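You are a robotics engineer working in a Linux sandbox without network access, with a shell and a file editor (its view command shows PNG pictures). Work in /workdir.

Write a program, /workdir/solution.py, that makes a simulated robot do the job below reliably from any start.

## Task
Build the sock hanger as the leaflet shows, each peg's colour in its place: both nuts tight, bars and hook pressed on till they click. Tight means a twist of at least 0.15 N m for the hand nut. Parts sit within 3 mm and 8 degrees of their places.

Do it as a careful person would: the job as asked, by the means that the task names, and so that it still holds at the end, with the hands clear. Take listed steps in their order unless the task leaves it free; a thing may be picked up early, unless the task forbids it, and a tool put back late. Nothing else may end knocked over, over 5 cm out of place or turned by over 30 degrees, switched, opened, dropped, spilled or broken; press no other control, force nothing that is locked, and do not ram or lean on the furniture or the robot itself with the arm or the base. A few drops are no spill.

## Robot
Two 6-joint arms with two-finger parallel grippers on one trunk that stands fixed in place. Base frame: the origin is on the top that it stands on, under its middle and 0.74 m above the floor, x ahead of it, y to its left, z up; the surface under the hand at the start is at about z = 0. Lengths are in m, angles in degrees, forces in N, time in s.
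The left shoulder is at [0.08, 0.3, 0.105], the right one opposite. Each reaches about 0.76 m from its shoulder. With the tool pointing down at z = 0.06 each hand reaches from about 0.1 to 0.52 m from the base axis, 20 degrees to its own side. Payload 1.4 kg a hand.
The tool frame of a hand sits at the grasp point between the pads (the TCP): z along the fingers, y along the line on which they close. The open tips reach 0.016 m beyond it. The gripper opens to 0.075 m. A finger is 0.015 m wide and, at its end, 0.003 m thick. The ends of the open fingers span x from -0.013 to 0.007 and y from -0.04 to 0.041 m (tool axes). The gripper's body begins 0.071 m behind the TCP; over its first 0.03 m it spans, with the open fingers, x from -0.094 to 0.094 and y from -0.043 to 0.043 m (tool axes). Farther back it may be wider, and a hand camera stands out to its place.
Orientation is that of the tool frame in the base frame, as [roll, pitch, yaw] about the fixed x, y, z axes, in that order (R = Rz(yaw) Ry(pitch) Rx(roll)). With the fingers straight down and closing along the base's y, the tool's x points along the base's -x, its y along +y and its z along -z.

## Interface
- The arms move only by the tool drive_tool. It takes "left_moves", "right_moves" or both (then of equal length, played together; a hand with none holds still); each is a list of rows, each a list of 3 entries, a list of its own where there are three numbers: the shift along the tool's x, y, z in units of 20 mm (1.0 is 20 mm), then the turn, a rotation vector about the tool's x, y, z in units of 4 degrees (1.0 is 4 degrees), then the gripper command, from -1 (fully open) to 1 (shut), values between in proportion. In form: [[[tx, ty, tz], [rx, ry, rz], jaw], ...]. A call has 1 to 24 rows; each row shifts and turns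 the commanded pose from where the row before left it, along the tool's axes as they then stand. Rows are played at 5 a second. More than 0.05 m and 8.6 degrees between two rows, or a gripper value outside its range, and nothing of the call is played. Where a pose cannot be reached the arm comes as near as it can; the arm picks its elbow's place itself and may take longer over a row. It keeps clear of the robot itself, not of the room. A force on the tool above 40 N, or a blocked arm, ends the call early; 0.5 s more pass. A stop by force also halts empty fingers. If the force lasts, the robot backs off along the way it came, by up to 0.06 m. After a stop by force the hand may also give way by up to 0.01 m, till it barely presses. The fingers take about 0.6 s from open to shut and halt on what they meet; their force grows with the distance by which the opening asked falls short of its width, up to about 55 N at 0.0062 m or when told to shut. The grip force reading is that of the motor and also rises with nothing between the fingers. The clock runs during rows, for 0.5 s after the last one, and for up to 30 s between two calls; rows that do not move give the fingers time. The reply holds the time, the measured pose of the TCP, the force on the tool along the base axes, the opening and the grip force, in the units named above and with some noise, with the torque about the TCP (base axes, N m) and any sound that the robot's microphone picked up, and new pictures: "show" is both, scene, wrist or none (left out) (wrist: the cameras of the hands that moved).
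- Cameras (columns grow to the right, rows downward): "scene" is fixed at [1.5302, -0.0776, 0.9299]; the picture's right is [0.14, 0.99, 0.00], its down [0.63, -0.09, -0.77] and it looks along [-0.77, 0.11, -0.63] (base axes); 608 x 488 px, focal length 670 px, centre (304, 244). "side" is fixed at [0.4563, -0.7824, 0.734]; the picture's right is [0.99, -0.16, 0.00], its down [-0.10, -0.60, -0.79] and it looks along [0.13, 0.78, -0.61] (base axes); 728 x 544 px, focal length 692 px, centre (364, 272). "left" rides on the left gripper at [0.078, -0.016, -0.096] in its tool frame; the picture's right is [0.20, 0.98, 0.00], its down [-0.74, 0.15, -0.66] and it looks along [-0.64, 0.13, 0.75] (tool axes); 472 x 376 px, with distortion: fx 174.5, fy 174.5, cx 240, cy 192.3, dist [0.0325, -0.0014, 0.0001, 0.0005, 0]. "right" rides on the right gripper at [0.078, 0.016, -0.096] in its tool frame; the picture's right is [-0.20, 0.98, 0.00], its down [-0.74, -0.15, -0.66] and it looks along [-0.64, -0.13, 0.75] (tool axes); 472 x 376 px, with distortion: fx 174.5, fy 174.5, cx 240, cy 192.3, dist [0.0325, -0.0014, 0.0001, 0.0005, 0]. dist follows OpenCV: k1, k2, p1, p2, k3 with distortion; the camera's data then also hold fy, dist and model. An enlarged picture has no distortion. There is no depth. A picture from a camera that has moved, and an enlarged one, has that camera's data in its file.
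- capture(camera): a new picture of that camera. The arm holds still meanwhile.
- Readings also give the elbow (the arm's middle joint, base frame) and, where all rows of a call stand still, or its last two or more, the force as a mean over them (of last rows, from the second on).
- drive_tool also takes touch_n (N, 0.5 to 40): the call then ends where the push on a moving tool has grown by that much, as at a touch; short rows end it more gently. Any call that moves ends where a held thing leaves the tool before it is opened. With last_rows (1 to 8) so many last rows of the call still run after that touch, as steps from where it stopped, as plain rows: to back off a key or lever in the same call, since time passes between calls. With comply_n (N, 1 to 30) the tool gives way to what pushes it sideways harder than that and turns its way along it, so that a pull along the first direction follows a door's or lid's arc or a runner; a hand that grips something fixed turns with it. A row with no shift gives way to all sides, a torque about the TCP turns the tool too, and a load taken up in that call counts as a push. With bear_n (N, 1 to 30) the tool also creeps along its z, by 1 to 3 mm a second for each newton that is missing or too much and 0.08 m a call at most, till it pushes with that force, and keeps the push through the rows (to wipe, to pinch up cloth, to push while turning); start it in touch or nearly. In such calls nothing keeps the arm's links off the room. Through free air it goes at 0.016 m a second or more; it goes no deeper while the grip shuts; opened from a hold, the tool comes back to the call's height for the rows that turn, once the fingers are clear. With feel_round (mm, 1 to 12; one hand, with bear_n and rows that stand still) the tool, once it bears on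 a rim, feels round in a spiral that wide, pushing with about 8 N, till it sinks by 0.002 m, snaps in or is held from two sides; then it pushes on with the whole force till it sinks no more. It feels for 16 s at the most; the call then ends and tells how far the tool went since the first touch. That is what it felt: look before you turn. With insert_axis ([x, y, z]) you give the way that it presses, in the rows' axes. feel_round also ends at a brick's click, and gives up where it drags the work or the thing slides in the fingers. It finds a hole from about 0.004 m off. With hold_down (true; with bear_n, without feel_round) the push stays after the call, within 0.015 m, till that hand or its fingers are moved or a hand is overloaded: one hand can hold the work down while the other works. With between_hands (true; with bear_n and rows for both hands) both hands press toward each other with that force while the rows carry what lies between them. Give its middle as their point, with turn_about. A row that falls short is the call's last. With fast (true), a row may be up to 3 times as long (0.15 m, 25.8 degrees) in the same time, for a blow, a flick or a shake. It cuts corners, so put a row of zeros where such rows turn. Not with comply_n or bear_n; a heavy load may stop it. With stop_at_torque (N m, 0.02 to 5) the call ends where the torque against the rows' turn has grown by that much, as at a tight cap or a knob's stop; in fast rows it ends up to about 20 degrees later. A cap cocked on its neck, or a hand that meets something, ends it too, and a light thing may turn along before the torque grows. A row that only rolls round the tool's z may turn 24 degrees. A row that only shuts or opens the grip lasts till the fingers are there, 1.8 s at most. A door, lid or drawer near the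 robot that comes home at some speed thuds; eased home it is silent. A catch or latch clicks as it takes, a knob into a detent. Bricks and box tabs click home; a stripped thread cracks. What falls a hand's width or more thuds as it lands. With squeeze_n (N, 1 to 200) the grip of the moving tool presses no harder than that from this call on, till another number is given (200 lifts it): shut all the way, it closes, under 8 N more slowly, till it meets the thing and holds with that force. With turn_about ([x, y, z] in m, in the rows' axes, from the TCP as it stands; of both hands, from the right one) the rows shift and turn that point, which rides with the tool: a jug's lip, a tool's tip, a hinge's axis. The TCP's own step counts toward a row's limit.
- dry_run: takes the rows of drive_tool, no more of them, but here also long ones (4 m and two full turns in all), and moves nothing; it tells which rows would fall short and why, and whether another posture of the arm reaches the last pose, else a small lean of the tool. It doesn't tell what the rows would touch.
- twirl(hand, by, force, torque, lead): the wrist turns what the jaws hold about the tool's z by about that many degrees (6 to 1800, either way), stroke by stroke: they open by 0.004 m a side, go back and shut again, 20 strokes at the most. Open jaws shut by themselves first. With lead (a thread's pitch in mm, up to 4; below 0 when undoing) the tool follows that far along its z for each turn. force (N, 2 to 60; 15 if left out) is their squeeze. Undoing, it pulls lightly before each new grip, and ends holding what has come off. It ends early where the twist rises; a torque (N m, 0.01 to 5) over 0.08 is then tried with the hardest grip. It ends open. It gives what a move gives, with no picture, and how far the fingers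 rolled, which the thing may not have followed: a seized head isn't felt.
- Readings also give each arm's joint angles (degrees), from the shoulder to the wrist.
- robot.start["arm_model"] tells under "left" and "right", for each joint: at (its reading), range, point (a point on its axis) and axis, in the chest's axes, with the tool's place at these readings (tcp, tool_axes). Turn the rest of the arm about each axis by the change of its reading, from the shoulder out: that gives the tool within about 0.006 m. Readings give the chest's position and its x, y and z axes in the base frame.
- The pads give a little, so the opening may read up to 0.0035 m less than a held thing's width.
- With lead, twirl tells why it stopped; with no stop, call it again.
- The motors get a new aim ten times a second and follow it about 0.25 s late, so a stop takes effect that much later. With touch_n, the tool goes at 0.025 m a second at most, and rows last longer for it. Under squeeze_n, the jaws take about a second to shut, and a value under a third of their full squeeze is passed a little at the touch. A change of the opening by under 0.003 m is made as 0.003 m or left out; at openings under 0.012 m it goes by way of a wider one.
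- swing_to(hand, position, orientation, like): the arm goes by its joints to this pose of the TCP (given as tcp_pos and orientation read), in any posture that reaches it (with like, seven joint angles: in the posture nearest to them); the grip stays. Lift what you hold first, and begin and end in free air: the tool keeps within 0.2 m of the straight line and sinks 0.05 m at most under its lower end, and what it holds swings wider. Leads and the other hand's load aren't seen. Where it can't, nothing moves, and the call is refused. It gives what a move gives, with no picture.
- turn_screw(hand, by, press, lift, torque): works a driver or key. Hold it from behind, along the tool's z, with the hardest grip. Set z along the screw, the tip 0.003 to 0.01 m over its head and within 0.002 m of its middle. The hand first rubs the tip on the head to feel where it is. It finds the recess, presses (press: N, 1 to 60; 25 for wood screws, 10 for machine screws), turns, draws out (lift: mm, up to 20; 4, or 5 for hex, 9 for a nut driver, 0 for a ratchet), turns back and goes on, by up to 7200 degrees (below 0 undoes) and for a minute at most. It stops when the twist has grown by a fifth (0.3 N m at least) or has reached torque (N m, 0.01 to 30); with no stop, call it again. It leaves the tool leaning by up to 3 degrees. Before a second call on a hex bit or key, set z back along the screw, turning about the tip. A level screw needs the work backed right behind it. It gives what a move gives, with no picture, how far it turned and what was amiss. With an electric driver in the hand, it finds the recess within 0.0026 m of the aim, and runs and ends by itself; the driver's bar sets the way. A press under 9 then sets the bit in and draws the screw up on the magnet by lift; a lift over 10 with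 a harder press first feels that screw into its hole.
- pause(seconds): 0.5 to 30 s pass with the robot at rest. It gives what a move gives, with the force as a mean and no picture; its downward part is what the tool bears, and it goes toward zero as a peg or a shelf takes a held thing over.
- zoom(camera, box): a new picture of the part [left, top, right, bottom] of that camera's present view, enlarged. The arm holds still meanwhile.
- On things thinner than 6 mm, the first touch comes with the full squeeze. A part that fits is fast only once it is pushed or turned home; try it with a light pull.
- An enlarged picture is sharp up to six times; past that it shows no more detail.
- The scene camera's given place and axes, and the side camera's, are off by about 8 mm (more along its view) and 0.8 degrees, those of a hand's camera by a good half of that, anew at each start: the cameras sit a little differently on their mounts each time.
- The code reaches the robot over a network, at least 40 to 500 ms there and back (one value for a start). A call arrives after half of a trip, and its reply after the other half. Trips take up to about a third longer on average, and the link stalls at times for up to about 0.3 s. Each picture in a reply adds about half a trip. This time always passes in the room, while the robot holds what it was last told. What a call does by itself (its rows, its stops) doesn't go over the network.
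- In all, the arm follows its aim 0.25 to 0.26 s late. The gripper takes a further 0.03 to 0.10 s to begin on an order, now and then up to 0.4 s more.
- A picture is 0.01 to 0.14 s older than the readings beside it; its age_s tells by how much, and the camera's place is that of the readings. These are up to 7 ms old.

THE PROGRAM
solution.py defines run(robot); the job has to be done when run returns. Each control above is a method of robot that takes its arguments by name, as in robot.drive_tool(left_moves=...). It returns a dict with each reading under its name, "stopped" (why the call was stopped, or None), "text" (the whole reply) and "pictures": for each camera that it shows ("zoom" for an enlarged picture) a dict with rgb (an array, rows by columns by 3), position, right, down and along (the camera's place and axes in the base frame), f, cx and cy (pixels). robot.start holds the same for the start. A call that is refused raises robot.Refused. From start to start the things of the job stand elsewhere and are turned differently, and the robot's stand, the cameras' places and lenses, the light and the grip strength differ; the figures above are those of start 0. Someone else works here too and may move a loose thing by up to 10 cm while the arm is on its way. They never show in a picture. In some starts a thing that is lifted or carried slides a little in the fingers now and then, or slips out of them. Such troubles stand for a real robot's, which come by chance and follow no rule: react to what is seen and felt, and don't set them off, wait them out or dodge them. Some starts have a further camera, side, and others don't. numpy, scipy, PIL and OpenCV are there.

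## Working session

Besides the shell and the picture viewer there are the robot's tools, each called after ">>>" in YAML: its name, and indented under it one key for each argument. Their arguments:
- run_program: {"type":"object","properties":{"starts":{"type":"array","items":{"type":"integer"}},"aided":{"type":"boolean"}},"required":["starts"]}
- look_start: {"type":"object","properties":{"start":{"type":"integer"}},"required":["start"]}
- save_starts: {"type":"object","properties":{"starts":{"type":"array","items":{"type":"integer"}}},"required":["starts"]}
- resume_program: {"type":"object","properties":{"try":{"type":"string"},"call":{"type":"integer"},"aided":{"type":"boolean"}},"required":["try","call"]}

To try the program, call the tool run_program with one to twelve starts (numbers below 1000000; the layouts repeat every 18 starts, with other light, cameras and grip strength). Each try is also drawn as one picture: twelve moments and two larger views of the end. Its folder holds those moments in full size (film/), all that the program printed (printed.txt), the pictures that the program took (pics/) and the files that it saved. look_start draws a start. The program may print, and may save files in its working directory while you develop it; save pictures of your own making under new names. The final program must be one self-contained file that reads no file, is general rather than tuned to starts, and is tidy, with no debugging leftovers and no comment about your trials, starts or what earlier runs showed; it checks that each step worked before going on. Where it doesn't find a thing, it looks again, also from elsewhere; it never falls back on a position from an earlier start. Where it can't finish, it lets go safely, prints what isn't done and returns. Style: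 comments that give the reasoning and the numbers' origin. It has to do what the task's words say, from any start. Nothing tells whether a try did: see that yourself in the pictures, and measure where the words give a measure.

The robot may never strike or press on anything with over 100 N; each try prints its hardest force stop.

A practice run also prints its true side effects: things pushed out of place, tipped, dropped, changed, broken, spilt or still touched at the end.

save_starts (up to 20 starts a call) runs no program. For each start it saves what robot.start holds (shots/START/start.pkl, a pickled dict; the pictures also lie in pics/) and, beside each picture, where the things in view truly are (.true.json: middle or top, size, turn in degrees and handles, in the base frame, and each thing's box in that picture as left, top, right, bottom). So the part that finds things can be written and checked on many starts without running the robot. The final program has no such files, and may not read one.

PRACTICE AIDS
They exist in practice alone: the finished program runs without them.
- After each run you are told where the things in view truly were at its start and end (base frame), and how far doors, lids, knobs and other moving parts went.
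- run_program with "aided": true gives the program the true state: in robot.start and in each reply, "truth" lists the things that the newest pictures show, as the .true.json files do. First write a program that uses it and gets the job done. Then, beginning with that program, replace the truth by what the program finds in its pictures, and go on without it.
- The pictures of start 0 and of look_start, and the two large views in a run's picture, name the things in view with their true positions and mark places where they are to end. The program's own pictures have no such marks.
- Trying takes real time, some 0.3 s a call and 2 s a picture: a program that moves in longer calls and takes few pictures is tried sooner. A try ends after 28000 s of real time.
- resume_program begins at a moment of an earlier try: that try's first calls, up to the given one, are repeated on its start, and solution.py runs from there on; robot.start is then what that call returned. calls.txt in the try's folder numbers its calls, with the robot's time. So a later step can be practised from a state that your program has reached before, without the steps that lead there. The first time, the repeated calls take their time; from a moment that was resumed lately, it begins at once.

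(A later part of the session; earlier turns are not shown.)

```bash
cd /workdir && cat src/85_job.py
```

```text
# ---------------------------------------------------------------- the job

def stations(base, goals, entry=0, drops=(0,)):
    """Ends for a part. Letting it go higher up (mm), to slide down the rest, is a last resort."""
    return [Station(base, goal, entry * MM, drop * MM, drop / 7) for goal in goals for drop in drops]


ANY_TURN = range(0, 360, 20)


class Job(Handling):
    # --- the leaflet

    def fit_leaflet(self, cameras, doubt):
        self.leaflet.cov = doubt
        region = cube(apply(self.leaflet.world(), self.leaflet.shape.middle), (0.23, 0.23, 0.16))
        fit = self.fit([(camera, region) for camera in cameras], [self.leaflet], self.things, 2)
        say('leaflet', pose_step(KIT, self.leaflet.world()) * MMD)
        return fit

    def see_leaflet(self, arm, doubt):
        """The hand's camera is so near the board that its view may not fit; then the fixed ones have to do."""
        return any(self.keep(self.fit_leaflet(cameras, doubt), self.leaflet, 0.55)
                   for cameras in (self.fixed + [arm.camera], self.fixed))

    def check_leaflet_held(self, arm):
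        """The board is too thin for the jaws' reading to tell, and it may slide in them. The views can't
        tell that from an error of the arm, so the arm isn't calibrated by them."""
        for doubt in (slid(self.leaflet, 6, 5) + spread(3, 1), spread(20, 8)):
            fit = self.fit_leaflet(self.fixed, doubt)
            T = self.leaflet.world()
            fit.undo()
            if fit.agrees() and fit.shows(self.leaflet, 0.55) and T[2, 3] > 0.008:
                self.leaflet.T = inv(arm.hand.T) @ T
                return
        raise Trouble('the leaflet is not seen in the hand')

    def carry_leaflet(self, arm, hold, goal):
        """It is carried slowly and nearly upright, as it hangs from the grip by a long lever."""
        leaflet, start = self.leaflet, self.leaflet.T
        arm.slide(start @ hold.reach)
        arm.settle(start @ hold.reach, tries=2)
        arm.set_jaws(0, 200)
        self.attach(arm, leaflet, hold)
        arm.bear(-2.75 * UP, apply(leaflet.T, (0, -0.085, 0.08)))  # its weight, at its centre of mass
        arm.slide(self.carrying(arm, shift(z=0.03) @ start), 0.3, free=False)
        self.check_leaflet_held(arm)
        self.travel(arm, shift(z=0.06) @ goal @ hold.T, pace=0.45, room=0.025, lean=18 * DEG)
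        with contextlib.suppress(Trouble):  # if the arm hides it here, it is best set down as it was last seen to hang
            self.check_leaflet_held(arm)
        arm.slide(self.carrying(arm, shift(z=0.02) @ goal), 0.3)
        arm.slide(self.carrying(arm, shift(z=-0.006) @ goal), 0.2, free=False)
        arm.bear()
        arm.nudge(arm.hand.T, free=False)  # so that the hand doesn't sink on as it opens
        self.detach(arm, ROOM)
        leaflet.T = goal.copy()

    def shift_leaflet(self, arm, hold, goal):
        """Whatever happens, the hand leaves along the board, as any other way would push it off its place."""
        self.travel(arm, self.leaflet.T @ hold.hover, hold.opening)
        if not self.see_leaflet(arm, standing(5, 1)):
            raise Trouble('the leaflet is not where it was')
        if self.leaflet_home is None:
            self.leaflet_home = self.leaflet.T
        try:
            self.carry_leaflet(arm, hold, goal)
        finally:
            self.lower(arm)
            self.leaflet.T = pose(rot_z(yaw_of(self.leaflet.T)), self.leaflet.T[:3, 3] * (1, 1, 0))
            arm.set_jaws(hold.opening)
            arm.slide(arm.hand.T @ inv(hold.T) @ hold.hover)
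        if not self.see_leaflet(arm, standing(6, 2)):
            raise Trouble('the leaflet is not where it was left')

    def refind_leaflet(self):
        last, steps = self.leaflet.world(), self.random.standard_normal((60, 3)) * np.linspace(0, 1, 60)[:, None]
        guesses = poses(turns(2, yaw_of(last) + 15 * DEG * steps[:, 2]), (last[:3, 3] + 0.06 * steps) * (1, 1, 0))
        self.things.remove(self.leaflet)
        if self.find_leaflet(self.fixed, 0.55, guesses):
            return True
        self.things.append(self.leaflet)
        return False

    def parking(self):
        """Places on the table's corner beside the left arm, with the leaflet's centre of mass 5 cm inside the edges."""
        return [pose(rot_z(turn * DEG), apply(self.arms[0].base(), (x, y, 0)) * (1, 1, 0)) @ shift(y=0.085)
                for turn, x, y in ((11, 0.152, 0.568), (15, 0.15, 0.575))]

    def move_leaflet(self, goals):
        """Brings it to one of the goals, the first if it can be; the limits are well inside the task's 5 cm and 30 degrees."""
        arm = self.arms[0]
        ends, relays = ([Station(ROOM, T, 0.045, cost=2 * rank) for rank, T in enumerate(Ts)] for Ts in (goals, self.parking()))
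        self.rest(self.other(arm))
        for _ in range(6):
            way = self.plan([self.leaflet], ends, HOLDS['leaflet'], arms=[arm])
            if len(way) == 1:
                way = self.plan([self.leaflet], ends, HOLDS['leaflet'], relays, [arm])
            if len(way) == 1:
                break
            *_, hold, end = way
            try:
                self.shift_leaflet(arm, hold, end.goal)
            except Trouble as trouble:
                trouble.report()
                say('TROUBLE', trouble)
                hold.cost += 2
                if not self.refind_leaflet():
                    continue
            miss = pose_step(end.goal, self.leaflet.T)
            if end in ends and np.linalg.norm(miss[:2]) < 0.02 and abs(miss[5]) < 6 * DEG:
                return
        raise Trouble('the leaflet could not be moved')

    # --- the steps

    def read_leaflet(self):
        cameras = self.fixed
        for attempt in range(3):
            if attempt:
                cameras = self.look_across()
                self.see_leaflet(self.arms[0], standing(10, 3))
            self.colours = next(filter(None, map(self.read_colours, cameras)), None)
            if self.colours:
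                return
        raise Trouble('the leaflet can\'t be read')

    def park_leaflet(self):
        """The leaflet stands between the right arm and the tray, so it waits beside the left arm."""
        self.move_leaflet(self.parking())

    def return_leaflet(self):
        """If it stood very askew, at the end of the arm's reach, it is set back a little straighter."""
        straighter = pose(rot_z(-0.5 * yaw_of(inv(self.tray.T) @ self.leaflet_home)))
        self.move_leaflet([self.leaflet_home, self.leaflet_home @ shift(y=-0.09) @ straighter @ shift(y=0.09)])
        self.leaflet_home = None

    def set_out_nuts(self):
        """Once the bars are on, they keep the hands from most of the mat beside the spine. So the nuts are laid
        ready in the open, where the leaflet stood, and far enough apart for a hand to pass between them."""
        nuts, table = self.named('nut', self.tray), inv(self.tray.T) @ self.leaflet_home
        for x in (110, 20):
            nuts.remove(self.bring(nuts, stations(self.tray, table @ places(x, -20, 0, ANY_TURN))))

    def put_bars(self):
        """Two looks at the tray calibrate the right arm first. Then the bars go on from the far end."""
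        clues = []
        for x in (-0.02, 0.2):
            clues += self.hand_clues(self.arms[1:], apply(self.tray.T, (x, 0, 0.05)), 0.13, clues)
        self.bars = [self.bring(self.named('bar', self.tray), stations(self.spine, places(x, 0, 0), TENON_HEIGHT, [3]))
                     for x in (-TENONS[1], -TENONS[0], TENONS[0], TENONS[1])]

    def press_home(self, team):
        """Presses till each part has clicked, each time in a stronger hold, and looks at them."""
        for attempt in range(4):
            try:
                self.press(team, 0.5 * (1 + attempt))
                self.refit_tray()
                for arm, part in team.items():
                    part.T[2, 3] = self.ends[part][0].goal[2, 3] if part in self.fast else part.T[2, 3]
                    part.T[:3, :3] = rot_z(round(yaw_of(part.T) / math.pi) * math.pi)
                    self.check(arm, part)
            except Trouble as trouble:
                trouble.report()
                say('TROUBLE', trouble)
                for part in set(team.values()) - self.fast:
                    self.restore(part)
            if self.fast.issuperset(team.values()):
                return
        raise Trouble('no click was heard')

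    def press_bars(self):
        """The spine would tip in its cradle if an outer bar were pressed alone."""
        left, right = self.arms
        for team in ({right: self.bars[3], left: self.bars[0]}, {right: self.bars[2]}, {right: self.bars[1]}):
            self.press_home(team)

    def put_post(self):
        self.bring(self.named('post', self.tray), stations(self.spine, places(0, 0, 0), STUD_HEIGHT, [1]))

    def tighten(self, nut):
        """Runs a nut down in a light grip, counting the turns, and then twists it in a hard one till the
        wrist feels twice the twist that is asked for. The pads hold about 0.01 N m for each newton."""
        def stud():
            return shift(*apply(self.spine.world(), (math.copysign(STUD * MM, nut.T[0, 3]), 0, 0)))

        stroke, arm = max(((self.stroke(arm, nut, stud()[:3, 3]), arm) for arm in self.arms), key=lambda pair: len(pair[0]))
        if len(stroke) < 8:
            raise Trouble('neither arm can turn the nut')
        to_go, stops, squeeze = (nut.T[2, 3] / MM - PLATE - 0.3) * 2 * math.pi, [], 40  # the pitch is 1 mm
        self.rest(self.other(arm))
        self.travel(arm, arm.hover(stud() @ stroke[0]), NUT_OPENING)
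        try:
            for count in range(int(10 * 360 / (3 * len(stroke)))):
                if count % 5 == 0 or stops:
                    nut.cov, self.spine.cov = spread((0.3, 0.3, 1), 0.3), spine_doubt()
                    self.keep(self.look(arm, cube(nut.world()[:3, 3], 0.06), [nut, self.spine]))
                    say('nut', nut.T[:3, 3] * 1e3, round(to_go / DEG))
                if to_go > 0:
                    turned, _ = self.turn(arm, stud() @ stroke, 15, 1.25)
                else:
                    turned, stopped = self.turn(arm, stud() @ stroke, squeeze, 0.8, stop_at_torque=0.3)
                    stops.append(stopped)
                    squeeze += 5 * (to_go < -200 * DEG and not stopped)
                    if stops[-2:] == [True, True] or sum(stops) == 3:  # a single stop could be the joints' friction
                        self.fast.add(nut)
                        return
                to_go -= turned
                nut.T[2, 3] = max(PLATE * MM, nut.T[2, 3] - turned / (2 * math.pi) * MM)
        finally:
            self.back_off(arm, NUT_OPENING)
            self.refit_tray()

    def put_nut(self, side):
        ends = stations(self.spine, places(side * STUD, 0, PLATE, ANY_TURN), STUD_HEIGHT - PLATE, [10])
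        nut = self.bring(self.named('nut', self.tray), ends)
        for _ in range(3):
            try:
                self.tighten(nut)
            except Trouble as trouble:
                trouble.report()
                say('TROUBLE', trouble)
                self.restore(nut)
            if nut in self.fast:
                return
        raise Trouble('the nut did not get tight')

    def put_pegs(self, group):
        """A peg hangs in its eye by its head, so it can be let go a few millimetres above its place."""
        for x, y in EYES[group]:
            base, goals = self.spine, places(x, 0, 0)
            if y:
                base = min(self.bars, key=lambda bar: abs(bar.T[0, 3] - x * MM))
                goals = places(0, y * np.sign(base.T[0, 0]), BEAM)
            self.bring(self.named(self.colours[group], self.tray), stations(base, goals, PEG_LENGTH, (4, 11, 18, 25)))

    def put_hook(self):
        ends = stations(self.spine, places(0, 0, COLUMN_TOP, [0]), POST_TOP - COLUMN_TOP, [5])
        self.press_home({self.arms[0]: self.bring(self.named('hook', self.tray), ends)})

    def clear_hands(self):
        for arm in self.arms:
            self.rest(arm)

    def look_over(self):
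        """With the hands clear, makes sure that each part is still in its place."""
        self.clear_hands()
        region = apply(self.spine.world(), cube((0, 0, 0.02), (0.19, 0.1, 0.08)))
        self.spine.cov = spread(0.7, (2.5, 0.2, 0.2))
        self.keep(self.fit([(camera, region) for camera in self.fixed], [self.spine], self.kit()))
        for part in self.strays([part for part in self.ends if self.spine in part.chain()], region):
            self.restore(part)
        self.clear_hands()

    def give_up(self):
        """Leaves things as tidy as they can be left; one failure doesn't keep it from the rest."""
        for arm in self.arms:
                if arm.load is not None:
                    self.unload(arm)
            if self.leaflet_home is not None:
                self.return_leaflet()
            self.clear_hands()

    def steps(self):
        """The leaflet goes back before the hook goes on, as the hook would stand in its way."""
        return [('finding the things', self.survey),
                ('reading the leaflet', self.read_leaflet),
                ('moving the leaflet aside', self.park_leaflet),
                ('setting out the nuts', self.set_out_nuts),
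                ('setting the bars on the spine', self.put_bars),
                ('pressing the bars home', self.press_bars),
                ('setting the post on the studs', self.put_post),
                ('the first nut', lambda: self.put_nut(1)),
                ('the second nut', lambda: self.put_nut(-1)),
                ('the outer bars\' pegs', lambda: self.put_pegs(0)),
                ('the inner bars\' pegs', lambda: self.put_pegs(1)),
                ('the spine\'s pegs', lambda: self.put_pegs(2)),
                ('looking the hanger over', self.look_over),
                ('putting the leaflet back', self.return_leaflet),
                ('the hook', self.put_hook),
                ('the last look', self.look_over)]


def run(robot):
    job = Job(robot)
    steps = job.steps()
    try:
        while steps:
            steps[0][1]()
            steps.pop(0)
        print('The hanger is built.')
    except Exception as trouble:  # whatever it is, the hands are not to be left holding something
        print(f'Stopped, as {trouble}. Not done:', ', '.join(what for what, _ in steps))
        job.give_up()
```

```bash
cd /workdir && sed -n 1,380p src/80_handling.py
```

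```text
# ---------------------------------------------------------------- taking and placing

def opening_for(width):
    return max(width + 14 * MM, 0.02)


class Hold:
    """A way to hold a part, in the part's frame: the tool's pose once the jaws are shut (T), while they are
    open (reach) and, unless it comes from above, before it goes in (hover); and the part's width there."""

    def __init__(self, T, width, cost=0.0, reach=None, hover=None):
        self.T, self.width, self.cost, self.hover = T, width, cost, hover
        self.reach, self.opening = T if reach is None else reach, opening_for(width)


def fingertip(point, heading, tilt):
    """The tool's pose that has the fingers' lowest corner at this point (mm)."""
    return pose(pointing(heading * DEG, tilt * DEG), point * MM) @ shift(-6 * MM, 0, -TIP * MM)


def grasp(point, heading, tilt):
    """Steep fingers cover more of a part when their corner lies back a little, flat ones when it lies ahead."""
    return fingertip(point + rot_z(heading * DEG)[:, 0] * 0.2 * (tilt - 45), heading, tilt)


def places(x, y, z, turns=(0, 180)):
    return [pose(rot_z(turn * DEG), np.array([x, y, z]) * MM) for turn in turns]


def holds(point, width, headings, cost=0.0, askew=(0,), tilts=range(11, 72, 3)):
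    """Holds at a point of a part. Coming a little askew adds to the reach; the jaws then turn the part."""
    return [Hold(grasp(point, h, t), width * MM, cost + 0.03 * abs(t - 35) + 0.15 * abs(a), grasp(point, h + a, t))
            for h in headings for a in askew for t in tilts]


def leaflet_holds():
    """Holds on the board's top edge, with the fingers slanting along it. The hand's camera then hangs only
    3 mm behind the board, so the hand comes rolled away from it and straightens as it goes down.
    Where the arm is too short for a wide approach, a narrower one will do."""
    out = []
    for tilt, x, (roll, height) in itertools.product(range(38, 76, 3), range(-40, 71, 10), ((25, 55), (15, 40))):
        T = pose(pointing(0, tilt * DEG), np.array([x, -BOARD / 2, LEAFLET_SLOPE - 12]) * MM)
        hover = shift(z=height * MM) @ T @ pose(rot_y(-10 * DEG) @ rot_z(-roll * DEG))
        cost = 0.02 * abs(x) + 0.02 * abs(tilt - 56) + 0.2 * max(0, x - 40)  # held far off its middle, it may swing
        out.append(Hold(LEAFLET_BOARD @ T, BOARD * MM, cost + 2 * (roll < 25), hover=LEAFLET_BOARD @ hover))
        out[-1].opening = 0.045
    return out


def bar_holds():
    """Beside the hub, so that the fingers stay clear of the spine, or by an eye where the arm is too short
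    for that. With flat fingers on an eye, the hand's camera looks along the bar and can't see the hub."""
    out = []
    for side, (y, width, askew) in itertools.product((-1, 1), ((26, 12.9, 6), (37, 12.9, 6), (48, 12.9, 6), (85, 19.7, 18))):
        for tilts, cost in ((range(11, 51, 3), y / 60), (range(53, 72, 3), y / 60 + 1.5 * (y > BAR_EYE))):
            out += holds(np.array([0, side * y, 2]), width, [-side * 90], cost, range(-askew, askew + 1, 3), tilts)
    return out


def peg_holds():
    """The flatter the fingers, the more a pull on them bends the wrist. That can wedge a peg in its slot
    if it tips the peg across its width, where it has least play."""
    point, askew = np.array([0, 0, 2]), (0, -5, 5)
    narrow = holds(point, 13.7, (-90, 90), askew=askew)
    for hold in narrow:
        hold.cost += 0.6 * max(0.0, 121 - lean_of(hold.T) / DEG)
    return narrow + holds(point, 23.6, (0, 180), askew=askew, tilts=range(11, 81, 3))


def round_holds(floor, width, headings=range(0, 360, 10)):
    return holds(np.array([0, 0, floor]), width, headings)


HOLDS = {'bar': bar_holds(), 'post': round_holds(22, 15), 'nut': round_holds(8, 22), 'leaflet': leaflet_holds(),
         'hook': round_holds(4, 22, [h + turn for h in (0, 180) for turn in range(-30, 31, 10)]),
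         **dict.fromkeys(COLOURS, peg_holds())}
PRESS_HOLDS = {'bar': [Hold(grasp(np.array([0, 0, 5]), heading, tilt), 17 * MM, 0.12 * abs(tilt))
                       for heading in (-90, 90) for tilt in range(-12, 66, 3)], 'hook': HOLDS['hook']}

# Where a fallen part can be pinched: a point (mm), the line along which the jaws close, and the width there.
ALL_ROUND = turns(2, np.arange(0, 180, 10) * DEG)[:, :, 0]
PINCHES = {'nut': [((0, 0, 15), line, 22) for line in ALL_ROUND] + [((0, 0, 11), UP, NUT_HEIGHT)],
           'post': [((0, 0, 30), line, 15) for line in ALL_ROUND],
           'hook': [((0, 0, 12), line, 22) for line in ALL_ROUND],
           'bar': [((0, y, 7), line, width) for y in (-85, -48, -26, 26, 48, 85)
                   for line, width in (((1, 0, 0), 19.7 if abs(y) > BAR_EYE else 12.9), (UP, BEAM))],
           **dict.fromkeys(COLOURS, [((0, 0, z), line, width)
                                     for z, thick, wide in ((10, 13.7, 23.6), (-13, 10.3, 17.3), (-42, 10.3, 13))
                                     for line, width in (((1, 0, 0), thick), ((0, 1, 0), wide))])}


def fallen_holds(part, askew=(0,), tilts=range(-42, 67, 3)):
    """Holds from above on a part that lies anyhow, with the fingertips 2 mm off the ground."""
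    up, out = part.world()[2, :3], []
    for (point, line, width), side in itertools.product(PINCHES[part.name], (-1, 1)):
        point, line = np.array(point) * MM, side * np.array(line)
        top, slant = unit(up - (up @ line) * line), abs(up @ line)
        tips = cube((0, 0, TIP * MM), (6 * MM, opening_for(width * MM) / 2, 0))
        for tilt in tilts if slant < 0.4 else ():
            T = pose(np.c_[np.cross(line, top), line, top] @ pointing(0, tilt * DEG), point) @ shift(z=(6 - TIP) * MM)
            T[:3, 3] += top * max(0.0, part.shape.lowest(up) + 2 * MM - (apply(T, tips) @ up).min())
            cost = 6 * slant + 0.02 * abs(tilt - 15) + 30 * np.linalg.norm(point - part.shape.middle)
            for turn in askew:
                reach = pose(rot_exp(top * turn * DEG), point) @ shift(*-point) @ T
                out.append(Hold(T, width * MM, cost + 0.15 * abs(turn), reach))
                out[-1].opening += 0.035 * math.tan(abs(turn) * DEG)  # or a finger would come down on the part
    return out


NUT_OPENING = 0.034
APPROACH = 15 * MM
PROUD = {'bar': 7, 'nut': 10, 'hook': 9}  # mm; how far above its place a part may sit before it is driven home
FAIR_COST = dict.fromkeys(COLOURS, 12)  # a dearer way is compared with ways that change the grip


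class Push:
    """An arm that pushes what it grips straight down, at a point, and turns it back if it sits askew."""

    SINKING = 8 * MM  # the foam tray mostly gives way by this much at about 3 N, and then is firm

    def __init__(self, arm, point, askew):
        self.arm, self.start, self.point = arm, shift(*point), apply(inv(arm.hand.T), point)
        self.tool, self.force, self.snapped = pose(rot_z(-askew)) @ inv(self.start) @ arm.hand.T, 0.0, False
        self.most = arm.strength(arm.q, self.point)

    def sunk(self):
        return self.start[2, 3] - apply(self.arm.hand.T, self.point)[2]

    def to(self, force, rock=(0, 0, 0)):
        """Pushes with this force (N), leaning by a rotation vector, and listens for the click."""
        arm = self.arm
        sinking = np.clip(self.sunk(), 0, 2 * self.SINKING) if self.force > 3 < force else min(force / 4, 1) * self.SINKING
        self.force = min(force, self.most)
        arm.bear(self.force * UP, self.point)
        reply = arm.nudge(shift(z=-sinking) @ self.start @ pose(rot_exp(rock)) @ self.tool, free=False)
        self.snapped |= 'snap' in reply.get('heard', '')
        say('  push', arm.side, round(self.force, 1), (apply(arm.hand.T, self.point) - self.start[:3, 3]) @ KIT[:3, :3] * 1e3, rot_log((arm.hand.T @ inv(self.tool))[:3, :3]) @ KIT[:3, :3] / DEG, arm.force, (arm.aim - arm.q) / DEG if arm.aim is not None else None)
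        if reply['stopped']:
            self.most = max(15, 0.93 * self.force)

    def home(self, fast):
        """The least twist on a push fit makes it bind, so the hand rocks round as the force grows."""
        for step in range(28):
            if not self.snapped and not fast:
                self.to(min(7 + 3 * step, 11 + step), rot_z(2.4 * step)[:, 0] * 2 * DEG)
        while self.force > 4:
            self.to(max(4, self.force - 8))


class Station:
    """A pose of a part on a base frame, where it can be taken or left. It goes in straight down,
    first meets the base `entry` above that pose, and is let go `drop` above it."""

    def __init__(self, base, goal, entry=0.0, drop=0.0, cost=0.0, part=None):
        self.base, self.goal, self.entry, self.drop, self.cost, self.part = base, goal, entry, drop, cost, part
        self.rise = entry - drop + APPROACH

    def world(self):
        return self.base.world() @ shift(z=self.drop) @ self.goal

    def sweep(self, tool, count):
        """Poses through which the tool goes on from here before it lets go."""
        return []


class Pivot(Station):
    """No wrist turns far enough to turn a bar over. So the bar is held by an eye and stood on its other end, right
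    side up, at a pitch. Then the hand swings down till its fingers have a slope, and the bar turns in the eased grip."""

    PINCH = shift(z=10 * MM)  # where the pads bear, in the tool's frame

    def __init__(self, spot, pitch, slope, turn=0):
        self.spot, self.pitch, self.slope, self.foot = spot, pitch, slope, spot.goal @ shift(y=-BAR_END * MM)
        goal = self.foot @ pose(rot_x(pitch * DEG)) @ pose(rot_z(turn * DEG), (0, BAR_END * MM, 0))
        super().__init__(spot.base, goal, cost=spot.cost + 4)

    def sweep(self, tool, count):
        """The arc widens, so that the bar's foot is dragged along and can't jam. It ends with the tips 6 mm off the ground."""
        foot, parts = self.base.world() @ self.foot, np.linspace(0, 1, count)
        T = inv(foot) @ tool @ self.PINCH
        arc = turns(0, parts * (4.6 * DEG - math.atan2(T[2, 3], T[1, 3]))) @ T[:3, 3] * (1 + 0.06 * parts[:, None])
        rots = turns(0, parts * (self.slope * DEG - math.atan2(-T[2, 2], -T[1, 2]))) @ T[:3, :3]
        return foot @ poses(rots, arc) @ inv(self.PINCH)


def slid(load, shift_mm, turn_deg):
    """Covariance of a load's pose in the hand: it can slide and turn along the pads, but hardly across them."""
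    rot = load.T[:3, :3].T
    rates = np.block([[rot, rot @ np.cross(np.eye(3), load.T[:3, 3]).T], [np.zeros((3, 3)), rot]])
    return rates @ spread((shift_mm, 0.5, shift_mm), (1, turn_deg, 1)) @ rates.T


def upright(part):
    return lean_of(part.world()) < 35 * DEG


def station_of(part):
    """A peg hangs deep in its slot, and whatever is up on the spine may sit on a stud."""
    if part.name in COLOURS and upright(part):
        deep = PEG_LENGTH - 7
    else:
        deep = 15 * (part.world()[2, 3] > 0.08 or part.name == 'leaflet')
    return Station(part.parent, part.T, deep * MM, part=part)


class Handling(Finder):
    def __init__(self, robot):
        super().__init__(robot)
        self.ends, self.fast = {}, set()  # where each part belongs, and which ones have been driven home
        self.leaflet_home = None  # where the leaflet belongs, while it is away
        self.mishaps = []  # poses of the tool at which the righting of a part went wrong

    # --- planning

    def strain(self, arm, tools):
        """A cost for working at the first of some poses and passing the others, in batches. It grows near
        a joint's stop, and as the elbow straightens: under some 27 degrees the arm scatters and quivers."""
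        joints = arm.joints(tools)
        margins = np.maximum(arm.kin.margin(joints), 1e-9)
        margin = np.minimum(margins[..., 0], margins.min(-1) + 4 * DEG)
        cost = (6 * DEG / margin) ** 2 + (38 * DEG / crook(joints).min(-1)) ** 4
        # Low over the bare table, the hand's camera has little to go by unless it faces the tray.
        tool = inv(self.tray.T) @ tools[..., 0, :, :]
        aside, facing = tool[..., 1, 3], tool[..., 1, :3] @ arm.told_mount[:3, 2]
        cost += (np.abs(aside) > 0.15) * (tool[..., 2, 3] < 0.05) * np.clip(4 * (np.sign(aside) * facing + 0.7), 0, 2)
        possible = margins > 1e-9
        for point in arm.extremes:
            possible &= tools[..., 2, :3] @ point + tools[..., 2, 3] > 0
        return np.where(possible.all(-1), cost, np.inf)

    def room_for(self, part, T):
        """The gap between a part, if it were at T, and the other loose things."""
        return min(thing.shape.gap(apply(inv(thing.world()) @ T, SKINS[part.name])).min()
                   for thing in self.things if thing not in (part, self.tray))

    def full_strain(self, arm, station, hold, moved=()):
        """The same for one hold at one station, with a cost for coming near things."""
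        T = station.world()
        tool = T @ (hold.reach if station.part else hold.T)
        hover = arm.hover(tool) if hold.hover is None else T @ hold.hover
        tools = np.array([tool, hover, shift(z=station.rise) @ tool, *station.sweep(tool, 7)])
        cost = self.strain(arm, tools)
        if cost == math.inf or (station.part and station.part.shape.gap(apply(hold.T, arm.skin(hold.width + 4 * MM))).min() < MM):
            return math.inf
        if station.part and not np.allclose(hold.reach, hold.T) and self.room_for(station.part, tool @ inv(hold.T)) < 8 * MM:
            return math.inf  # as the jaws turn the part, it would sweep a neighbour away
        ignore = ([station.part] if station.part else list(moved)) + self.other(arm).bodies()
        gaps = self.gaps(arm, arm.joints(tools), hold.opening, ignore, reach=0.015).min(0)
        if gaps.min() <= 0 or self.gaps(arm, arm.joints(tools[:1]), hold.width, ignore, reach=MM).min() <= 0:
            return math.inf
        cost += 5 * sum(np.linalg.norm(pose_step(mishap, tool) / np.repeat((0.03, 30 * DEG), 3)) < 1 for mishap in self.mishaps)
        # The hand's body and camera, far from the TCP, stray more than the fingers do.
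        return cost + max(4 * MM / gaps.min(), 7 * MM / gaps[:len(arm.palm_skin)].min()) ** 2

    def plan(self, parts, ends, holds, relays=(), arms=None):
        """The cheapest way to bring one of the parts to one of the ends, with up to two changes of grip at
        the relays. Returns its cost and its first leg: arm, start, hold and end. Gaps take long to work out,
        so this is done only along the way that looks best so far."""
        stations = [station_of(part) for part in parts] + ends + list(relays)
        kinds = np.repeat([0, 1, 2], [len(parts), len(ends), len(relays)])
        grips = list(itertools.product(arms or self.arms, holds))
        Ts = np.array([station.world() for station in stations])[:, None]
        tools = np.where(kinds[:, None, None, None], Ts @ [hold.T for hold in holds], Ts @ [hold.reach for hold in holds])
        cost = np.hstack([self.strain(arm, tools[:, :, None]) + 0.1 for arm in arms or self.arms]).astype(np.float32)
        # A peg that is held by its legs goes into nothing, and a bar can pivot only in fingers that come from beyond its end.
        cost[np.ix_([s.entry > 0 and not s.part for s in stations], [hold.T[2, 3] < 0 for _, hold in grips])] = np.inf
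        cost[np.ix_([isinstance(s, Pivot) for s in stations], [abs(hold.T[1, 3]) < 0.088 for _, hold in grips])] = np.inf
        of_station, of_grip = (np.array(costs, np.float32) for costs in ([s.cost for s in stations], [h.cost for _, h in grips]))
        sure = set()
        while len(sure) < 4000:
            to_go, legs = np.where(kinds == 1, of_station, np.inf), []
            for _ in range(3 if len(relays) else 1):
                leaving = cost + to_go[:, None]
                taking = cost + (leaving.min(0) + of_grip)
                legs.append((taking.min(1), taking.argmin(1), leaving.argmin(0)))
                to_go = np.where(kinds == 2, legs[-1][0] + of_station, np.inf)
            total, last, at = min((leg[0][i], count, i) for count, leg in enumerate(legs) for i in range(len(parts)))
            if total == math.inf:
                break
            way = []
            for _, grip, end in legs[last::-1]:
                way += [(at, grip[at]), (end[grip[at]], grip[at])]
                at = way[-1][0]
            if sure.issuperset(way):
                arm, hold = grips[way[0][1]]
                say('plan', parts[0].name, round(total, 1), len(sure), [(grips[g][0].side, (pose_step(self.tray.T, stations[i].world())[:3] * 1e3).round().tolist(), tilt(inv(KIT) @ stations[i].world() @ grips[g][1].T)[:2], round(crook(grips[g][0].joints(shift(z=stations[i].rise) @ stations[i].world() @ (grips[g][1].reach if stations[i].part else grips[g][1].T))) / DEG)) for i, g in way])
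                return total, arm, stations[way[0][0]], hold, stations[way[1][0]]
            for i, grip in set(way) - sure:
                cost[i, grip] = self.full_strain(grips[grip][0], stations[i], grips[grip][1], parts * (len(parts) == 1))
            sure.update(way)
        return (math.inf,)

    def spots(self, name, rot, cost=2.5, lift=0.0):
        """Places, free and open from above, for a part with these axes, turned every way: on the mat and,
        a little dearer, on the bare table where the leaflet stood."""
        rest, ways = pose(rot, (lift - SHAPES[name].lowest(rot[2])) * UP), range(0, 360, 30)
        Ts = [T for x in range(-340, 341, 40) for y in range(-100, 101, 40) for T in places(x, y, MAT_TOP, ways)]
        if self.leaflet_home is not None:
            table = inv(self.tray.T) @ self.leaflet_home
            Ts += [table @ T for x in range(-150, 151, 60) for y in (-70, -130) for T in places(x, y, 0, ways)]
        ground, Ts = np.array(Ts)[:, None, :3, 3] * UP, Ts @ rest
        outline = (SKINS[name] @ Ts[:, :3, :3].transpose(0, 2, 1) + Ts[:, None, :3, 3]) * (1, 1, 0) + ground
        points, bare = np.hstack([outline + 0.02 * UP, outline + 0.072 * UP]), ground[:, 0, 2] < MAT_TOP * MM / 2
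        gap = np.min([thing.shape.gap(apply(inv(thing.world()) @ self.tray.T, points)).min(1)
                      for thing in self.things if thing.parent not in (arm.hand for arm in self.arms)], 0)
        free = (gap > 0.015) & (bare | np.all(np.abs(outline[..., :2]) < MAT_MIDST, (1, 2)))
        return [Station(self.tray, T, cost=cost + 3 * dear) for T, dear in zip(Ts[free], bare[free])]

    def relays(self, name):
        """Free places where a part can be left upright for another grip: a rack's slot, or anywhere on the mat."""
        if name not in COLOURS:
            return self.spots(name, np.eye(3))
        taken = [thing.T[:3, 3] for thing in self.things if thing.parent is self.tray and upright(thing)]
        return [Station(self.tray, seat @ turn, PEG_LENGTH * MM, 4 * MM, 6) for seat in SEATS[name] for turn in places(0, 0, 0)
                if np.linalg.norm(taken - seat[:3, 3], axis=1).min() > 0.02]

    def pivots(self, bar):
        """For each arm and some of the holds on an eye, the pivots at which the arm is most at ease."""
        pivots = [Pivot(*each) for each in itertools.product(self.spots('bar', np.eye(3)), (45, 70), (55, 90, 125))]
        best = {}
        for hold in fallen_holds(bar, tilts=(-39, 33, 48, 63)):
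            if hold.T[1, 3] > 0.088:
                tools = np.array([pivot.sweep(pivot.world() @ hold.T, 3) for pivot in pivots])
                for arm in self.arms:
                    best.update(dict.fromkeys(np.argsort(self.strain(arm, tools))[:40]))
        return [Pivot(pivots[i].spot, pivots[i].pitch, pivots[i].slope, turn) for i in best for turn in (0, 180)]

    def righting(self, part, ends):
        """A way to stand a fallen part up, perhaps after laying it where that is easier. Failing that, it is
        let go so far turned up that it topples onto its next face; or it is first fetched into the open."""
        T, holds = inv(self.tray.T) @ part.world(), fallen_holds(part)
        if not holds:
            return (math.inf,)
        lean = lean_of(T)
        if part.name == 'bar' and lean > 150 * DEG:
            way = self.plan([part], self.pivots(part), holds, self.spots('bar', rot_y(math.pi), 6, 2 * MM))
            if way[0] < 80:
                return way
        axis = unit(np.cross(T[:3, 2 if 10 * DEG < lean < 150 * DEG else 0], UP))  # a bar is to roll about its length
        ends = ends + self.relays(part.name)
        for angle, lift, cost in ((70, 13, 30), (60, 6, 40)):  # the more it is turned, the lower the hand's body hangs
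            ends += self.spots(part.name, rot_exp(axis * min(angle * DEG, lean)) @ T[:3, :3], cost, lift * MM)
        lying = T[:3, :3] if abs(lean - 90 * DEG) < 12 * DEG else rot_exp(axis * (lean - 90 * DEG)) @ T[:3, :3]
        way = self.plan([part], ends, holds, self.spots(part.name, lying, 6, 2 * MM))
        if way[0] > 80:
            holds = fallen_holds(part, range(-36, 37, 12), range(-42, 67, 6))
            way = min(way, self.plan([part], self.spots(part.name, T[:3, :3], 70, 2 * MM)[::-7], holds), key=lambda way: way[0])
        return way

    def way(self, parts, ends):
        """The next leg for one of the parts (arm, start, hold and end), or nothing if there is none."""
        standing, way = [part for part in parts if upright(part)], (math.inf,)
        if standing:
            name = standing[0].name
            way = self.plan(standing, ends, HOLDS[name])
            if way[0] > FAIR_COST.get(name, 8):
                way = self.plan(standing, ends, HOLDS[name], self.relays(name))
        for part in parts:
            if len(way) == 1 and not (part in standing and station_of(part).entry):
                way = self.righting(part, ends)
        return way[1:]

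    def easiest(self, arm, stations):
        """The station at which the load, as it now is in the hand, can be left with least strain."""
        hold = Hold(inv(arm.load.T), arm.width)
        rough = self.strain(arm, np.reshape([station.world() @ hold.T for station in stations], (-1, 1, 4, 4)))
        likely = [stations[i] for i in np.argsort(rough + [station.cost for station in stations])[:100]]
        _, station = best_of([(-math.inf, None)] + [(-self.full_strain(arm, each, hold) - each.cost, each) for each in likely])
        if station is None:
            raise Trouble(f'there is no place to leave the {arm.load}')
        return station

    # --- taking

    def attach(self, arm, part, hold):
        """The pads centre the part and square it up; along their faces it stays as it lay."""
        miss = pose_step(part.world() @ hold.reach, arm.hand.T) * (1, 0, 1, 0, 1, 0)
        part.T = arm.taken = inv(step_pose(hold.T, miss))
```

```bash
cd /workdir && sed -n 380,722p src/80_handling.py
```

```text
        part.T = arm.taken = inv(step_pose(hold.T, miss))
        part.parent, arm.load, arm.held = arm.hand, part, arm.width

    def detach(self, arm, parent):
        part, arm.load = arm.load, None
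        part.T, part.parent = inv(parent.world()) @ part.world(), parent
        arm.bear()

    def carrying(self, arm, T):
        """The tool's pose that has the load at T."""
        return T @ inv(arm.load.T)

    def grip(self, arm, part, hold, hard=True):
        """The part is found again from just above it, as it may have been moved meanwhile."""
        self.travel(arm, arm.hover(part.world() @ hold.reach), hold.opening)
        region = cube((part.world() @ hold.T)[:3, 3], 0.06)
        if part.parent is self.tray:
            free, part.cov = [part], spread((2, 2, 0.5), (0.3, 0.3, 1.5)) if lean_of(part.T) < 0.5 * DEG else spread(2, 3)
        else:  # a bar that is not yet pressed home can turn by some 3 degrees on its tenon
            free, part.cov, self.spine.cov = [part, self.spine], spread((0.3, 0.3, 0.8), (1, 1, 2)), spine_doubt()
        if not self.keep(self.look(arm, region, free, part), part):
            raise Trouble(f'the {part} is not where it was')
        T = part.world() @ hold.reach
        arm.slide(arm.raised(T, 5 * MM))
        self.keep(self.look(arm, region, attempts=2))
        arm.settle(T)
        say('  grip', (arm.hand.T - T)[:3, 3] @ KIT[:3, :3] * 1e3)
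        arm.set_jaws(0, 7)  # slowly at first, or a long part that the jaws turn is flung round
        if hard:
            arm.set_jaws(0, 200)
        if not -4.2 * MM < arm.width - hold.width < 3 * MM:  # the pads give by up to 3.5 mm
            raise Trouble(f'the jaws did not close on the {part}')

    def take(self, arm, start, hold):
        """A peg can wedge in its slot and take the tray along. So it is drawn out in a grip so light that it
        can turn between the pads, and by stages; if the hand stays behind, it is let down again."""
        part, stages = start.part, (0.018, 0.036) if start.entry > 0.03 else ()
        self.grip(arm, part, hold, hard=not stages)
        self.attach(arm, part, hold)
        T = arm.hand.T
        for height in stages:
            arm.slide(shift(z=height) @ T)
            say('  lift', height, (arm.hand.T - T)[:3, 3] @ KIT[:3, :3] * 1e3, pose_step(T, arm.hand.T)[3:] / DEG, arm.force)
            if np.linalg.norm(pose_step(T, arm.hand.T)[3:]) > 4 * DEG:
                arm.slide(T, 0.3, free=False)
                self.detach(arm, start.base)
                raise Trouble(f'the {part} sticks in its slot')
        arm.slide(shift(z=start.rise) @ T if start.entry else arm.raised(T, start.rise))
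        if stages:
            arm.set_jaws(0, 200)

    # --- placing

    def watch(self, arm, base, point, doubt=1.0, cameras=1, pressed=False):
        """Finds the load in the hand, and the hand against what is to take it."""
        part, holders = arm.load, base.chain()[:-2]
        base.cov = spread(0.2, (0.1, 0.1, 0.25))
        self.spine.cov = spine_doubt(part) + pressed * spread((0, 0, 1.4), (1, 0.25, 0))
        self.tray.cov = spread((0.2, 0.2, 1.4), 0.05)
        firm, loose = spread(doubt, doubt), slid(part, 5, 9) + spread(1, 1)
        free = [part] + (holders or [self.tray] * pressed)
        for part.cov, attempts in ((firm, 1), (loose, 2 if pressed else 4)):
            fit = self.look(arm, cube(point, 0.045), free, part, cameras, pressed, attempts)
            if not pressed and not fit.shows(part, 0.75, fit.views[0]):
                fit = fit.insist(part, [firm] + 4 * [loose])
            if fit.agrees() and fit.shows(part, 0.6):
                return fit
            fit.undo()
        raise Trouble(f'the {part} is not seen in the hand')

    def eased(self, arm, T):
        """The tool's pose that has the load at T. A peg's tip has so much play that the peg may lean
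        about it, if that eases the arm."""
        if arm.load.name not in COLOURS:
            return self.carrying(arm, T)
        tip, axis = shift(z=-PEG_LENGTH * MM), arm.load.T[1, :3]
        leans = np.array([0, -1, 1, -2, 2, -3, 3, -4, 4, -5, 5, -6, 6])
        tools = np.array([self.carrying(arm, T @ tip @ pose(rot_exp(axis * lean * DEG)) @ inv(tip)) for lean in leans])
        return tools[np.argmin(self.strain(arm, tools[:, None]) + (leans / (1.5 + abs(axis[0]))) ** 2)]

    def enter(self, arm, end):
        """Lowers the load a little way into its place. Each move scatters by about as much as the
        parts have play, so it may take some tries. The arm is so soft that a miss does no harm,
        and a look shows by how much it missed."""
        part, base, aside, mark = arm.load, end.base, np.zeros(2), np.zeros(2)
        tip = -PEG_LENGTH * MM * UP * (part.name in COLOURS)
        mouth = apply(base.world() @ end.goal, 0.5 * end.entry * UP)
        shallow = end.entry - end.drop < 0.01
        deep = 6 * MM if shallow else 3.5 * MM  # a part that is let go less far in can tip off

        def over(height):
            """The load keeps the lean that it needs at 7 mm and above."""
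            T = self.eased(arm, base.world() @ shift(*aside + mark, end.entry + max(height, 7 * MM)) @ end.goal)
            return shift(*base.world()[:3, 2] * min(height - 7 * MM, 0)) @ T

        def stands():
            return apply(inv(base.world()) @ part.world(), tip) - apply(end.goal, tip) - end.entry * UP

        def peck(cameras):
            """Where the load is seen to get. The joints trail by about as much as it is to go in, so the aim is
            lowered till the hand has come down, and again if the load is seen to stick near the mouth."""
            for depth in (7, 10, 12, 15) if shallow else (7, 11, 15):
                arm.nudge(over(-depth * MM), free=False)
                if stands()[2] < -3.5 * MM or depth == 15:
                    say('  read', stands() * 1e3)
                    fit = self.watch(arm, base, mouth, cameras=cameras, pressed=True)
                    seen = stands()
                    say('  peck', depth, 'seen', seen * 1e3, pose_step(base.world() @ end.goal, part.world())[3:] / DEG, 'base', pose_step(fit.priors[-1], fit.free[-1].T) * MMD)
                    fit.undo()
                    if not -deep < seen[2] < -0.7 * MM:
                        break
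            return seen

        self.travel(arm, over(APPROACH))
        try:
            self.keep(self.watch(arm, base, mouth, 2.5, cameras=1 + (part.name == 'bar')))  # the hand's camera sees a bar end on
        except Trouble:
            if not isinstance(end, Pivot):  # a bar that hangs steeply shows badly, but its foot needs no exact place
                raise
        if end.entry == 0:
            return arm.slide(over(-MM), 0.3, free=False)
        for attempt in range(18):
            # A view can be off by 2 mm, so later tries use all cameras, and their mark spirals outward.
            cameras, mark = 1 + (attempt > 0), 0.65 * MM * math.sqrt(max(attempt - 2, 0)) * rot_z(2.4 * attempt)[:2, 0]
            arm.nudge(over(7 * MM))
            if attempt % 4 == 1 or attempt == 0 or part.name in COLOURS:
                self.keep(self.watch(arm, base, mouth, cameras=cameras))
            say('  over', stands() * 1e3, 'aside', aside * 1e3, 'roll', round(rot_log(self.spine.T[:3, :3])[0] / DEG, 1), 'crook', round(crook(arm.q) / DEG))
            seen = peck(cameras)
            if seen[2] < 0.5 * MM - deep:
                break
            aside -= np.clip(seen[:2] - mark, -3 * MM, 3 * MM) * max(0.6 - 0.1 * attempt, 0.3)
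        else:
            raise Trouble(f'the {part} did not go in')
        if not shallow:
            T = self.carrying(arm, end.world())
            arm.slide(T if arm.kin.margin(arm.joints(T)) > 0 else self.eased(arm, end.world()), 0.3, free=False)
        say('  down', pose_step(base.world() @ end.goal, part.world()) * MMD, arm.force)

    def leave(self, arm, end):
        """Sets the load in its place, lets it go and looks at it."""
        part = arm.load
        self.enter(arm, end)
        self.detach(arm, end.base)
        part.T = end.goal.copy()
        if isinstance(end, Pivot):
            arm.set_jaws(0, 7)
            arm.follow(arm.joints(end.sweep(arm.hand.T, 40)), 0.35, free=False)
            part.T = end.spot.goal @ shift(y=0.01)
        self.back_off(arm, opening_for(arm.held + 2 * MM))
        self.check(arm, part)

    def back_off(self, arm, opening):
        """Opens and rises; drawing back too, unless the hand's camera would then catch on something."""
        arm.bear()
        arm.set_jaws(max(opening, arm.width))
        ways = [arm.hover(arm.hand.T, back * MM) for back in (8, 3, -2, -7)]
        gaps = [self.gaps(arm, arm.line(arm.hand.T, T)[1:], arm.width, reach=6 * MM).min() for T in ways]
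        with contextlib.suppress(Trouble):
            arm.slide(ways[np.argmax(np.array(gaps) - 0.3 * MM * np.arange(len(ways)))])

    def check(self, arm, part):
        """Looks whether a part that was just let go sits about where it is thought to."""
        loose = [self.spine] if self.spine in part.chain() else []
        part.cov = spread((1, 1, 4), 1.5) if loose else standing(1.5, 2) if lean_of(part.T) < DEG else spread(2, 4)
        self.spine.cov = spine_doubt(part)
        fit = self.look(arm, cube(apply(part.world(), part.shape.middle), 0.06), [part] + loose, part)
        say(part.name, pose_step(fit.priors[-1 - len(loose)], part.T) * MMD, 'spine', pose_step(shift(z=.088), self.spine.T) * MMD)
        if not self.keep(fit, part):
            raise Trouble(f'the {part} is not where it was left')

    def sits(self, part, end):
        """Whether a part is at an end: nuts and push fits stay up on their mates till they are driven home."""
        miss = pose_step(end.base.world() @ end.goal, part.world())
        if part.name == 'nut':
            miss[3:] = lean_of(inv(end.base.world()) @ part.world()), 0, 0
        slack = 3 * MM if end.entry else 8 * MM  # the task allows 3 mm and 8 degrees; on the mat it matters less
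        level = -4 * MM < miss[2] < PROUD.get(part.name, 3) * MM
        return level and np.hypot(*miss[:2]) < slack and np.linalg.norm(miss[3:]) < 8 * DEG

    # --- mishaps

    def lower(self, arm):
        """Lowers whatever the hand still holds till it touches, so that it can be let go. The joints' friction
        can pass for a touch, so a stop counts only where something is known to be near."""
        with contextlib.suppress(Trouble):
            for _ in range(8 if arm.load else 0):
                T = arm.load.world()
                arm.slide(shift(z=-T[2, 3] - arm.load.shape.lowest(T[2, :3])) @ arm.hand.T, 0.3, free=False, touch_n=6)
                if self.gaps(arm, arm.joints()[None], arm.width, load=arm.load).min() < 6 * MM:
                    break
        if arm.load is not None:
            self.detach(arm, ROOM)

    def unload(self, arm, start=None):
        """Draws the load clear of things and leaves it where it can be taken anew, if need be just as it
        hangs or as it lay before. Returns whether it was then seen there."""
        part = arm.load
        back = [Station(start.base, start.goal)] if start and start.entry == 0 else []
        try:
            for _ in range(5):
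                if self.gaps(arm, arm.joints()[None], arm.width, load=part).min() < 6 * MM:
                    arm.slide(arm.raised(arm.hand.T, 0.015), 0.3)
            level = [station for station in back if lean_of(station.goal) < DEG]
            self.leave(arm, self.easiest(arm, level + self.relays(part.name)))
            return True
        except Trouble as trouble:
            trouble.report()
            say('TROUBLE2', trouble)
        for in_hand in (part.T, arm.taken):  # the views may have misjudged how it lies in the hand
            with contextlib.suppress(Trouble):
                if arm.load is not None:
                    part.T = in_hand
                    rots = [(inv(self.tray.T) @ thing.world())[:3, :3] for thing in [part] + back]
                    spot = self.easiest(arm, back + [spot for rot in rots for spot in self.spots(part.name, rot)])
                    self.travel(arm, self.carrying(arm, shift(z=APPROACH) @ spot.world()))
                    break
        self.lower(arm)
        self.back_off(arm, opening_for(arm.held + 0.01))
        return False

    def relocate(self, part):
        """Finds a part anew; it may be in its place, or part of the way in."""
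        heights = np.arange(PROUD.get(part.name, 1)) * MM
        seats = [(end.base, shift(z=height) @ end.goal) for end in self.ends[part] for height in heights]
        self.refind(part, seats + [(part.parent, part.T)])

    def bring(self, parts, ends):
        """Brings one of the parts to one of the ends, whatever goes wrong on the way, and returns it."""
        begun = []
        for _ in range(24):
            for part, end in itertools.product(parts, ends):
                if self.sits(part, end):
                    part.T, part.parent, self.ends[part] = inv(end.base.world()) @ part.world(), end.base, ends
                    return part
            way = self.way(begun, ends) or self.way([part for part in parts if part not in begun], ends)
            if not way:
                raise Trouble(f'neither arm can take the {parts[0]} to its place')
            arm, start, hold, end = way
            part = start.part
            begun, self.ends[part] = [part], ends
            try:
                self.rest(self.other(arm))
                self.take(arm, start, hold)
                self.leave(arm, end)
                if hold not in HOLDS[part.name] or (end in ends and not self.sits(part, end)):
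                    self.relocate(part)  # it may have toppled either way
            except Trouble as trouble:
                trouble.report()
                say('TROUBLE', trouble)
                hold.cost += 2  # so that the same mishap isn't met again and again
                if hold not in HOLDS[part.name]:
                    self.mishaps.append(start.world() @ hold.reach if arm.load is None else end.world() @ hold.T)
                if arm.load is None:
                    self.back_off(arm, hold.opening)
                    self.relocate(part)
                elif not self.unload(arm, start):
                    self.relocate(part)
        raise Trouble(f'the {parts[0]} did not get to its place')

    def restore(self, part):
        """Makes sure that a part which was brought to its place is still there."""
        self.relocate(part)
        self.bring([part], self.ends[part])

    # --- pressing

    def press_hold(self, arm, part, urge):
        """A hold in which the arm is at ease and, the more so the greater the urge, strong."""
        def merit(hold):
            strain = self.full_strain(arm, Station(part.parent, part.T, -APPROACH, part=part), hold)
            if strain == math.inf:
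                return -strain
            return urge * arm.strength(arm.joints(part.world() @ hold.T), inv(hold.T)[:3, 3]) - strain - hold.cost

        best, hold = best_of([(merit(hold), hold) for hold in PRESS_HOLDS[part.name]])
        if best == -math.inf:
            raise Trouble(f'the {arm.side} arm can\'t get at the {part} to press it')
        say('press', arm.side, part.name, tilt(hold.T)[:2], round(best, 1), arm.strength(arm.joints(part.world() @ hold.T), inv(hold.T)[:3, 3]), round(crook(arm.joints(part.world() @ hold.T)) / DEG))
        return hold

    def press(self, team, urge):
        """Each arm of a team pushes its part home till it snaps; meanwhile the other one bears down
        a little as a counterweight."""
        pushes, holds = {}, {arm: self.press_hold(arm, part, urge) for arm, part in team.items()}
        for arm in self.arms:
            if arm not in team:
                self.rest(arm)
        try:
            for arm, part in team.items():
                self.grip(arm, part, holds[arm])
                pushes[part] = Push(arm, apply(part.world(), 0.005 * UP), wrap(yaw_of(part.T), math.pi))
            for force in (1.5, 4):  # both arms sink the tray together, by steps
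                for push in pushes.values():
                    push.to(force)
            for part, push in pushes.items():
                push.home(part in self.fast)
            for force in (1.5, 0):
                for push in pushes.values():
                    push.to(force)
        finally:
            self.fast |= {part for part, push in pushes.items() if push.snapped}
            for arm in team:
                arm.bear()
                arm.set_jaws(holds[arm].opening)
            for arm in team:
                self.back_off(arm, holds[arm].opening)

    # --- turning

    def stroke(self, arm, nut, stud):
        """The longest clockwise stroke round a nut, as tool poses about the foot of its stud.
        The wrist can't stand upright this far out, so the slanting hand has to swing round the stud."""
        headings = math.degrees(math.atan2(*(stud - arm.kin.base)[1::-1])) + np.arange(90, -91, -3)
        best = []
        for tilt in range(45, 66, 4):
            tools = np.array([grasp(np.array([0, 0, PLATE + 11]), heading, tilt) for heading in headings])
            joints = arm.joints(shift(*stud) @ tools)
            free = (arm.kin.margin(joints) > 5 * DEG) & (crook(joints) > 42 * DEG)  # a straighter arm scatters in height
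            if free.any():
                gaps = self.gaps(arm, joints[free], NUT_OPENING, [nut] + self.other(arm).bodies(), reach=0.012)
                free[free] = gaps.min(1) > 4 * MM
            for run in np.split(np.arange(len(tools)), np.nonzero(np.diff(free))[0] + 1):
                if free[run[0]] and len(run) > len(best) + 1:
                    best = tools[run]
        return best

    def turn(self, arm, tools, squeeze, pace, **options):
        """One stroke: grips, turns, opens and swings back. Returns how far it turned, and whether the twist stopped it."""
        arm.settle(tools[0], 2 * MM, 4)
        arm.set_jaws(0, squeeze)
        if abs(arm.width - 0.0205) > 2.5 * MM:  # its head is 22 mm wide, and the pads give
            arm.set_jaws(NUT_OPENING)
            raise Trouble('the jaws did not close on the nut')
        start = arm.hand.T
        arm.bear(1.2 * UP)  # else the scatter in height could lift the light hanger off its cradle
        reply = arm.follow(arm.joints(tools @ inv(tools[0]) @ start), pace, free=False, **options)
        turned = -yaw_of(arm.hand.T @ inv(start))
        say('  turn', squeeze, round(turned / DEG), arm.width, reply['stopped'], [k for k in reply if k.startswith('stop')])
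        arm.bear()
        arm.set_jaws(NUT_OPENING)
        arm.follow(arm.joints(tools[:max(2, round(turned / (3 * DEG)) + 1)][::-1]), 1.25)
        return turned, 'the torque grew' in str(reply['stopped'])
```

```bash
cd /workdir && export OMP_NUM_THREADS=1 OPENBLAS_NUM_THREADS=1 && cat dev/ends.py && python3 dev/ends.py m116 '062_*' && ls -la view/m116*
```

```text
"""OUT run...: the last enlarged picture of the hanger by the scene camera, and the last film frame, for each run."""
import sys,glob,os,json,cv2,numpy as np
tiles=[]
for d in sum((sorted(glob.glob('/workdir/runs/'+g)) for g in sys.argv[2:]),[]):
    fs=sorted(glob.glob(d+'/pics/*_zoom.png'),key=lambda f:int(os.path.basename(f).split('_')[0]))
    if not fs: continue
    z=cv2.resize(cv2.imread(fs[-2]),(400,320),interpolation=cv2.INTER_AREA)
    f=cv2.resize(cv2.imread(sorted(glob.glob(d+'/film/*.png'))[-1]),(260,208),interpolation=cv2.INTER_AREA)
    t=np.zeros((320,660,3),np.uint8); t[:,:400]=z; t[112:,400:]=f
    cv2.putText(t,os.path.basename(d),(410,60),0,.7,(255,255,255),2); tiles.append(t)
while len(tiles)%2: tiles.append(0*tiles[0])
cv2.imwrite('/workdir/view/'+sys.argv[1]+'.png',np.vstack([np.hstack(tiles[i:i+2]) for i in range(0,len(tiles),2)]))
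-rw-r--r-- 1 agent agent 3657998 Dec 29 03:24 view/m116.png
```

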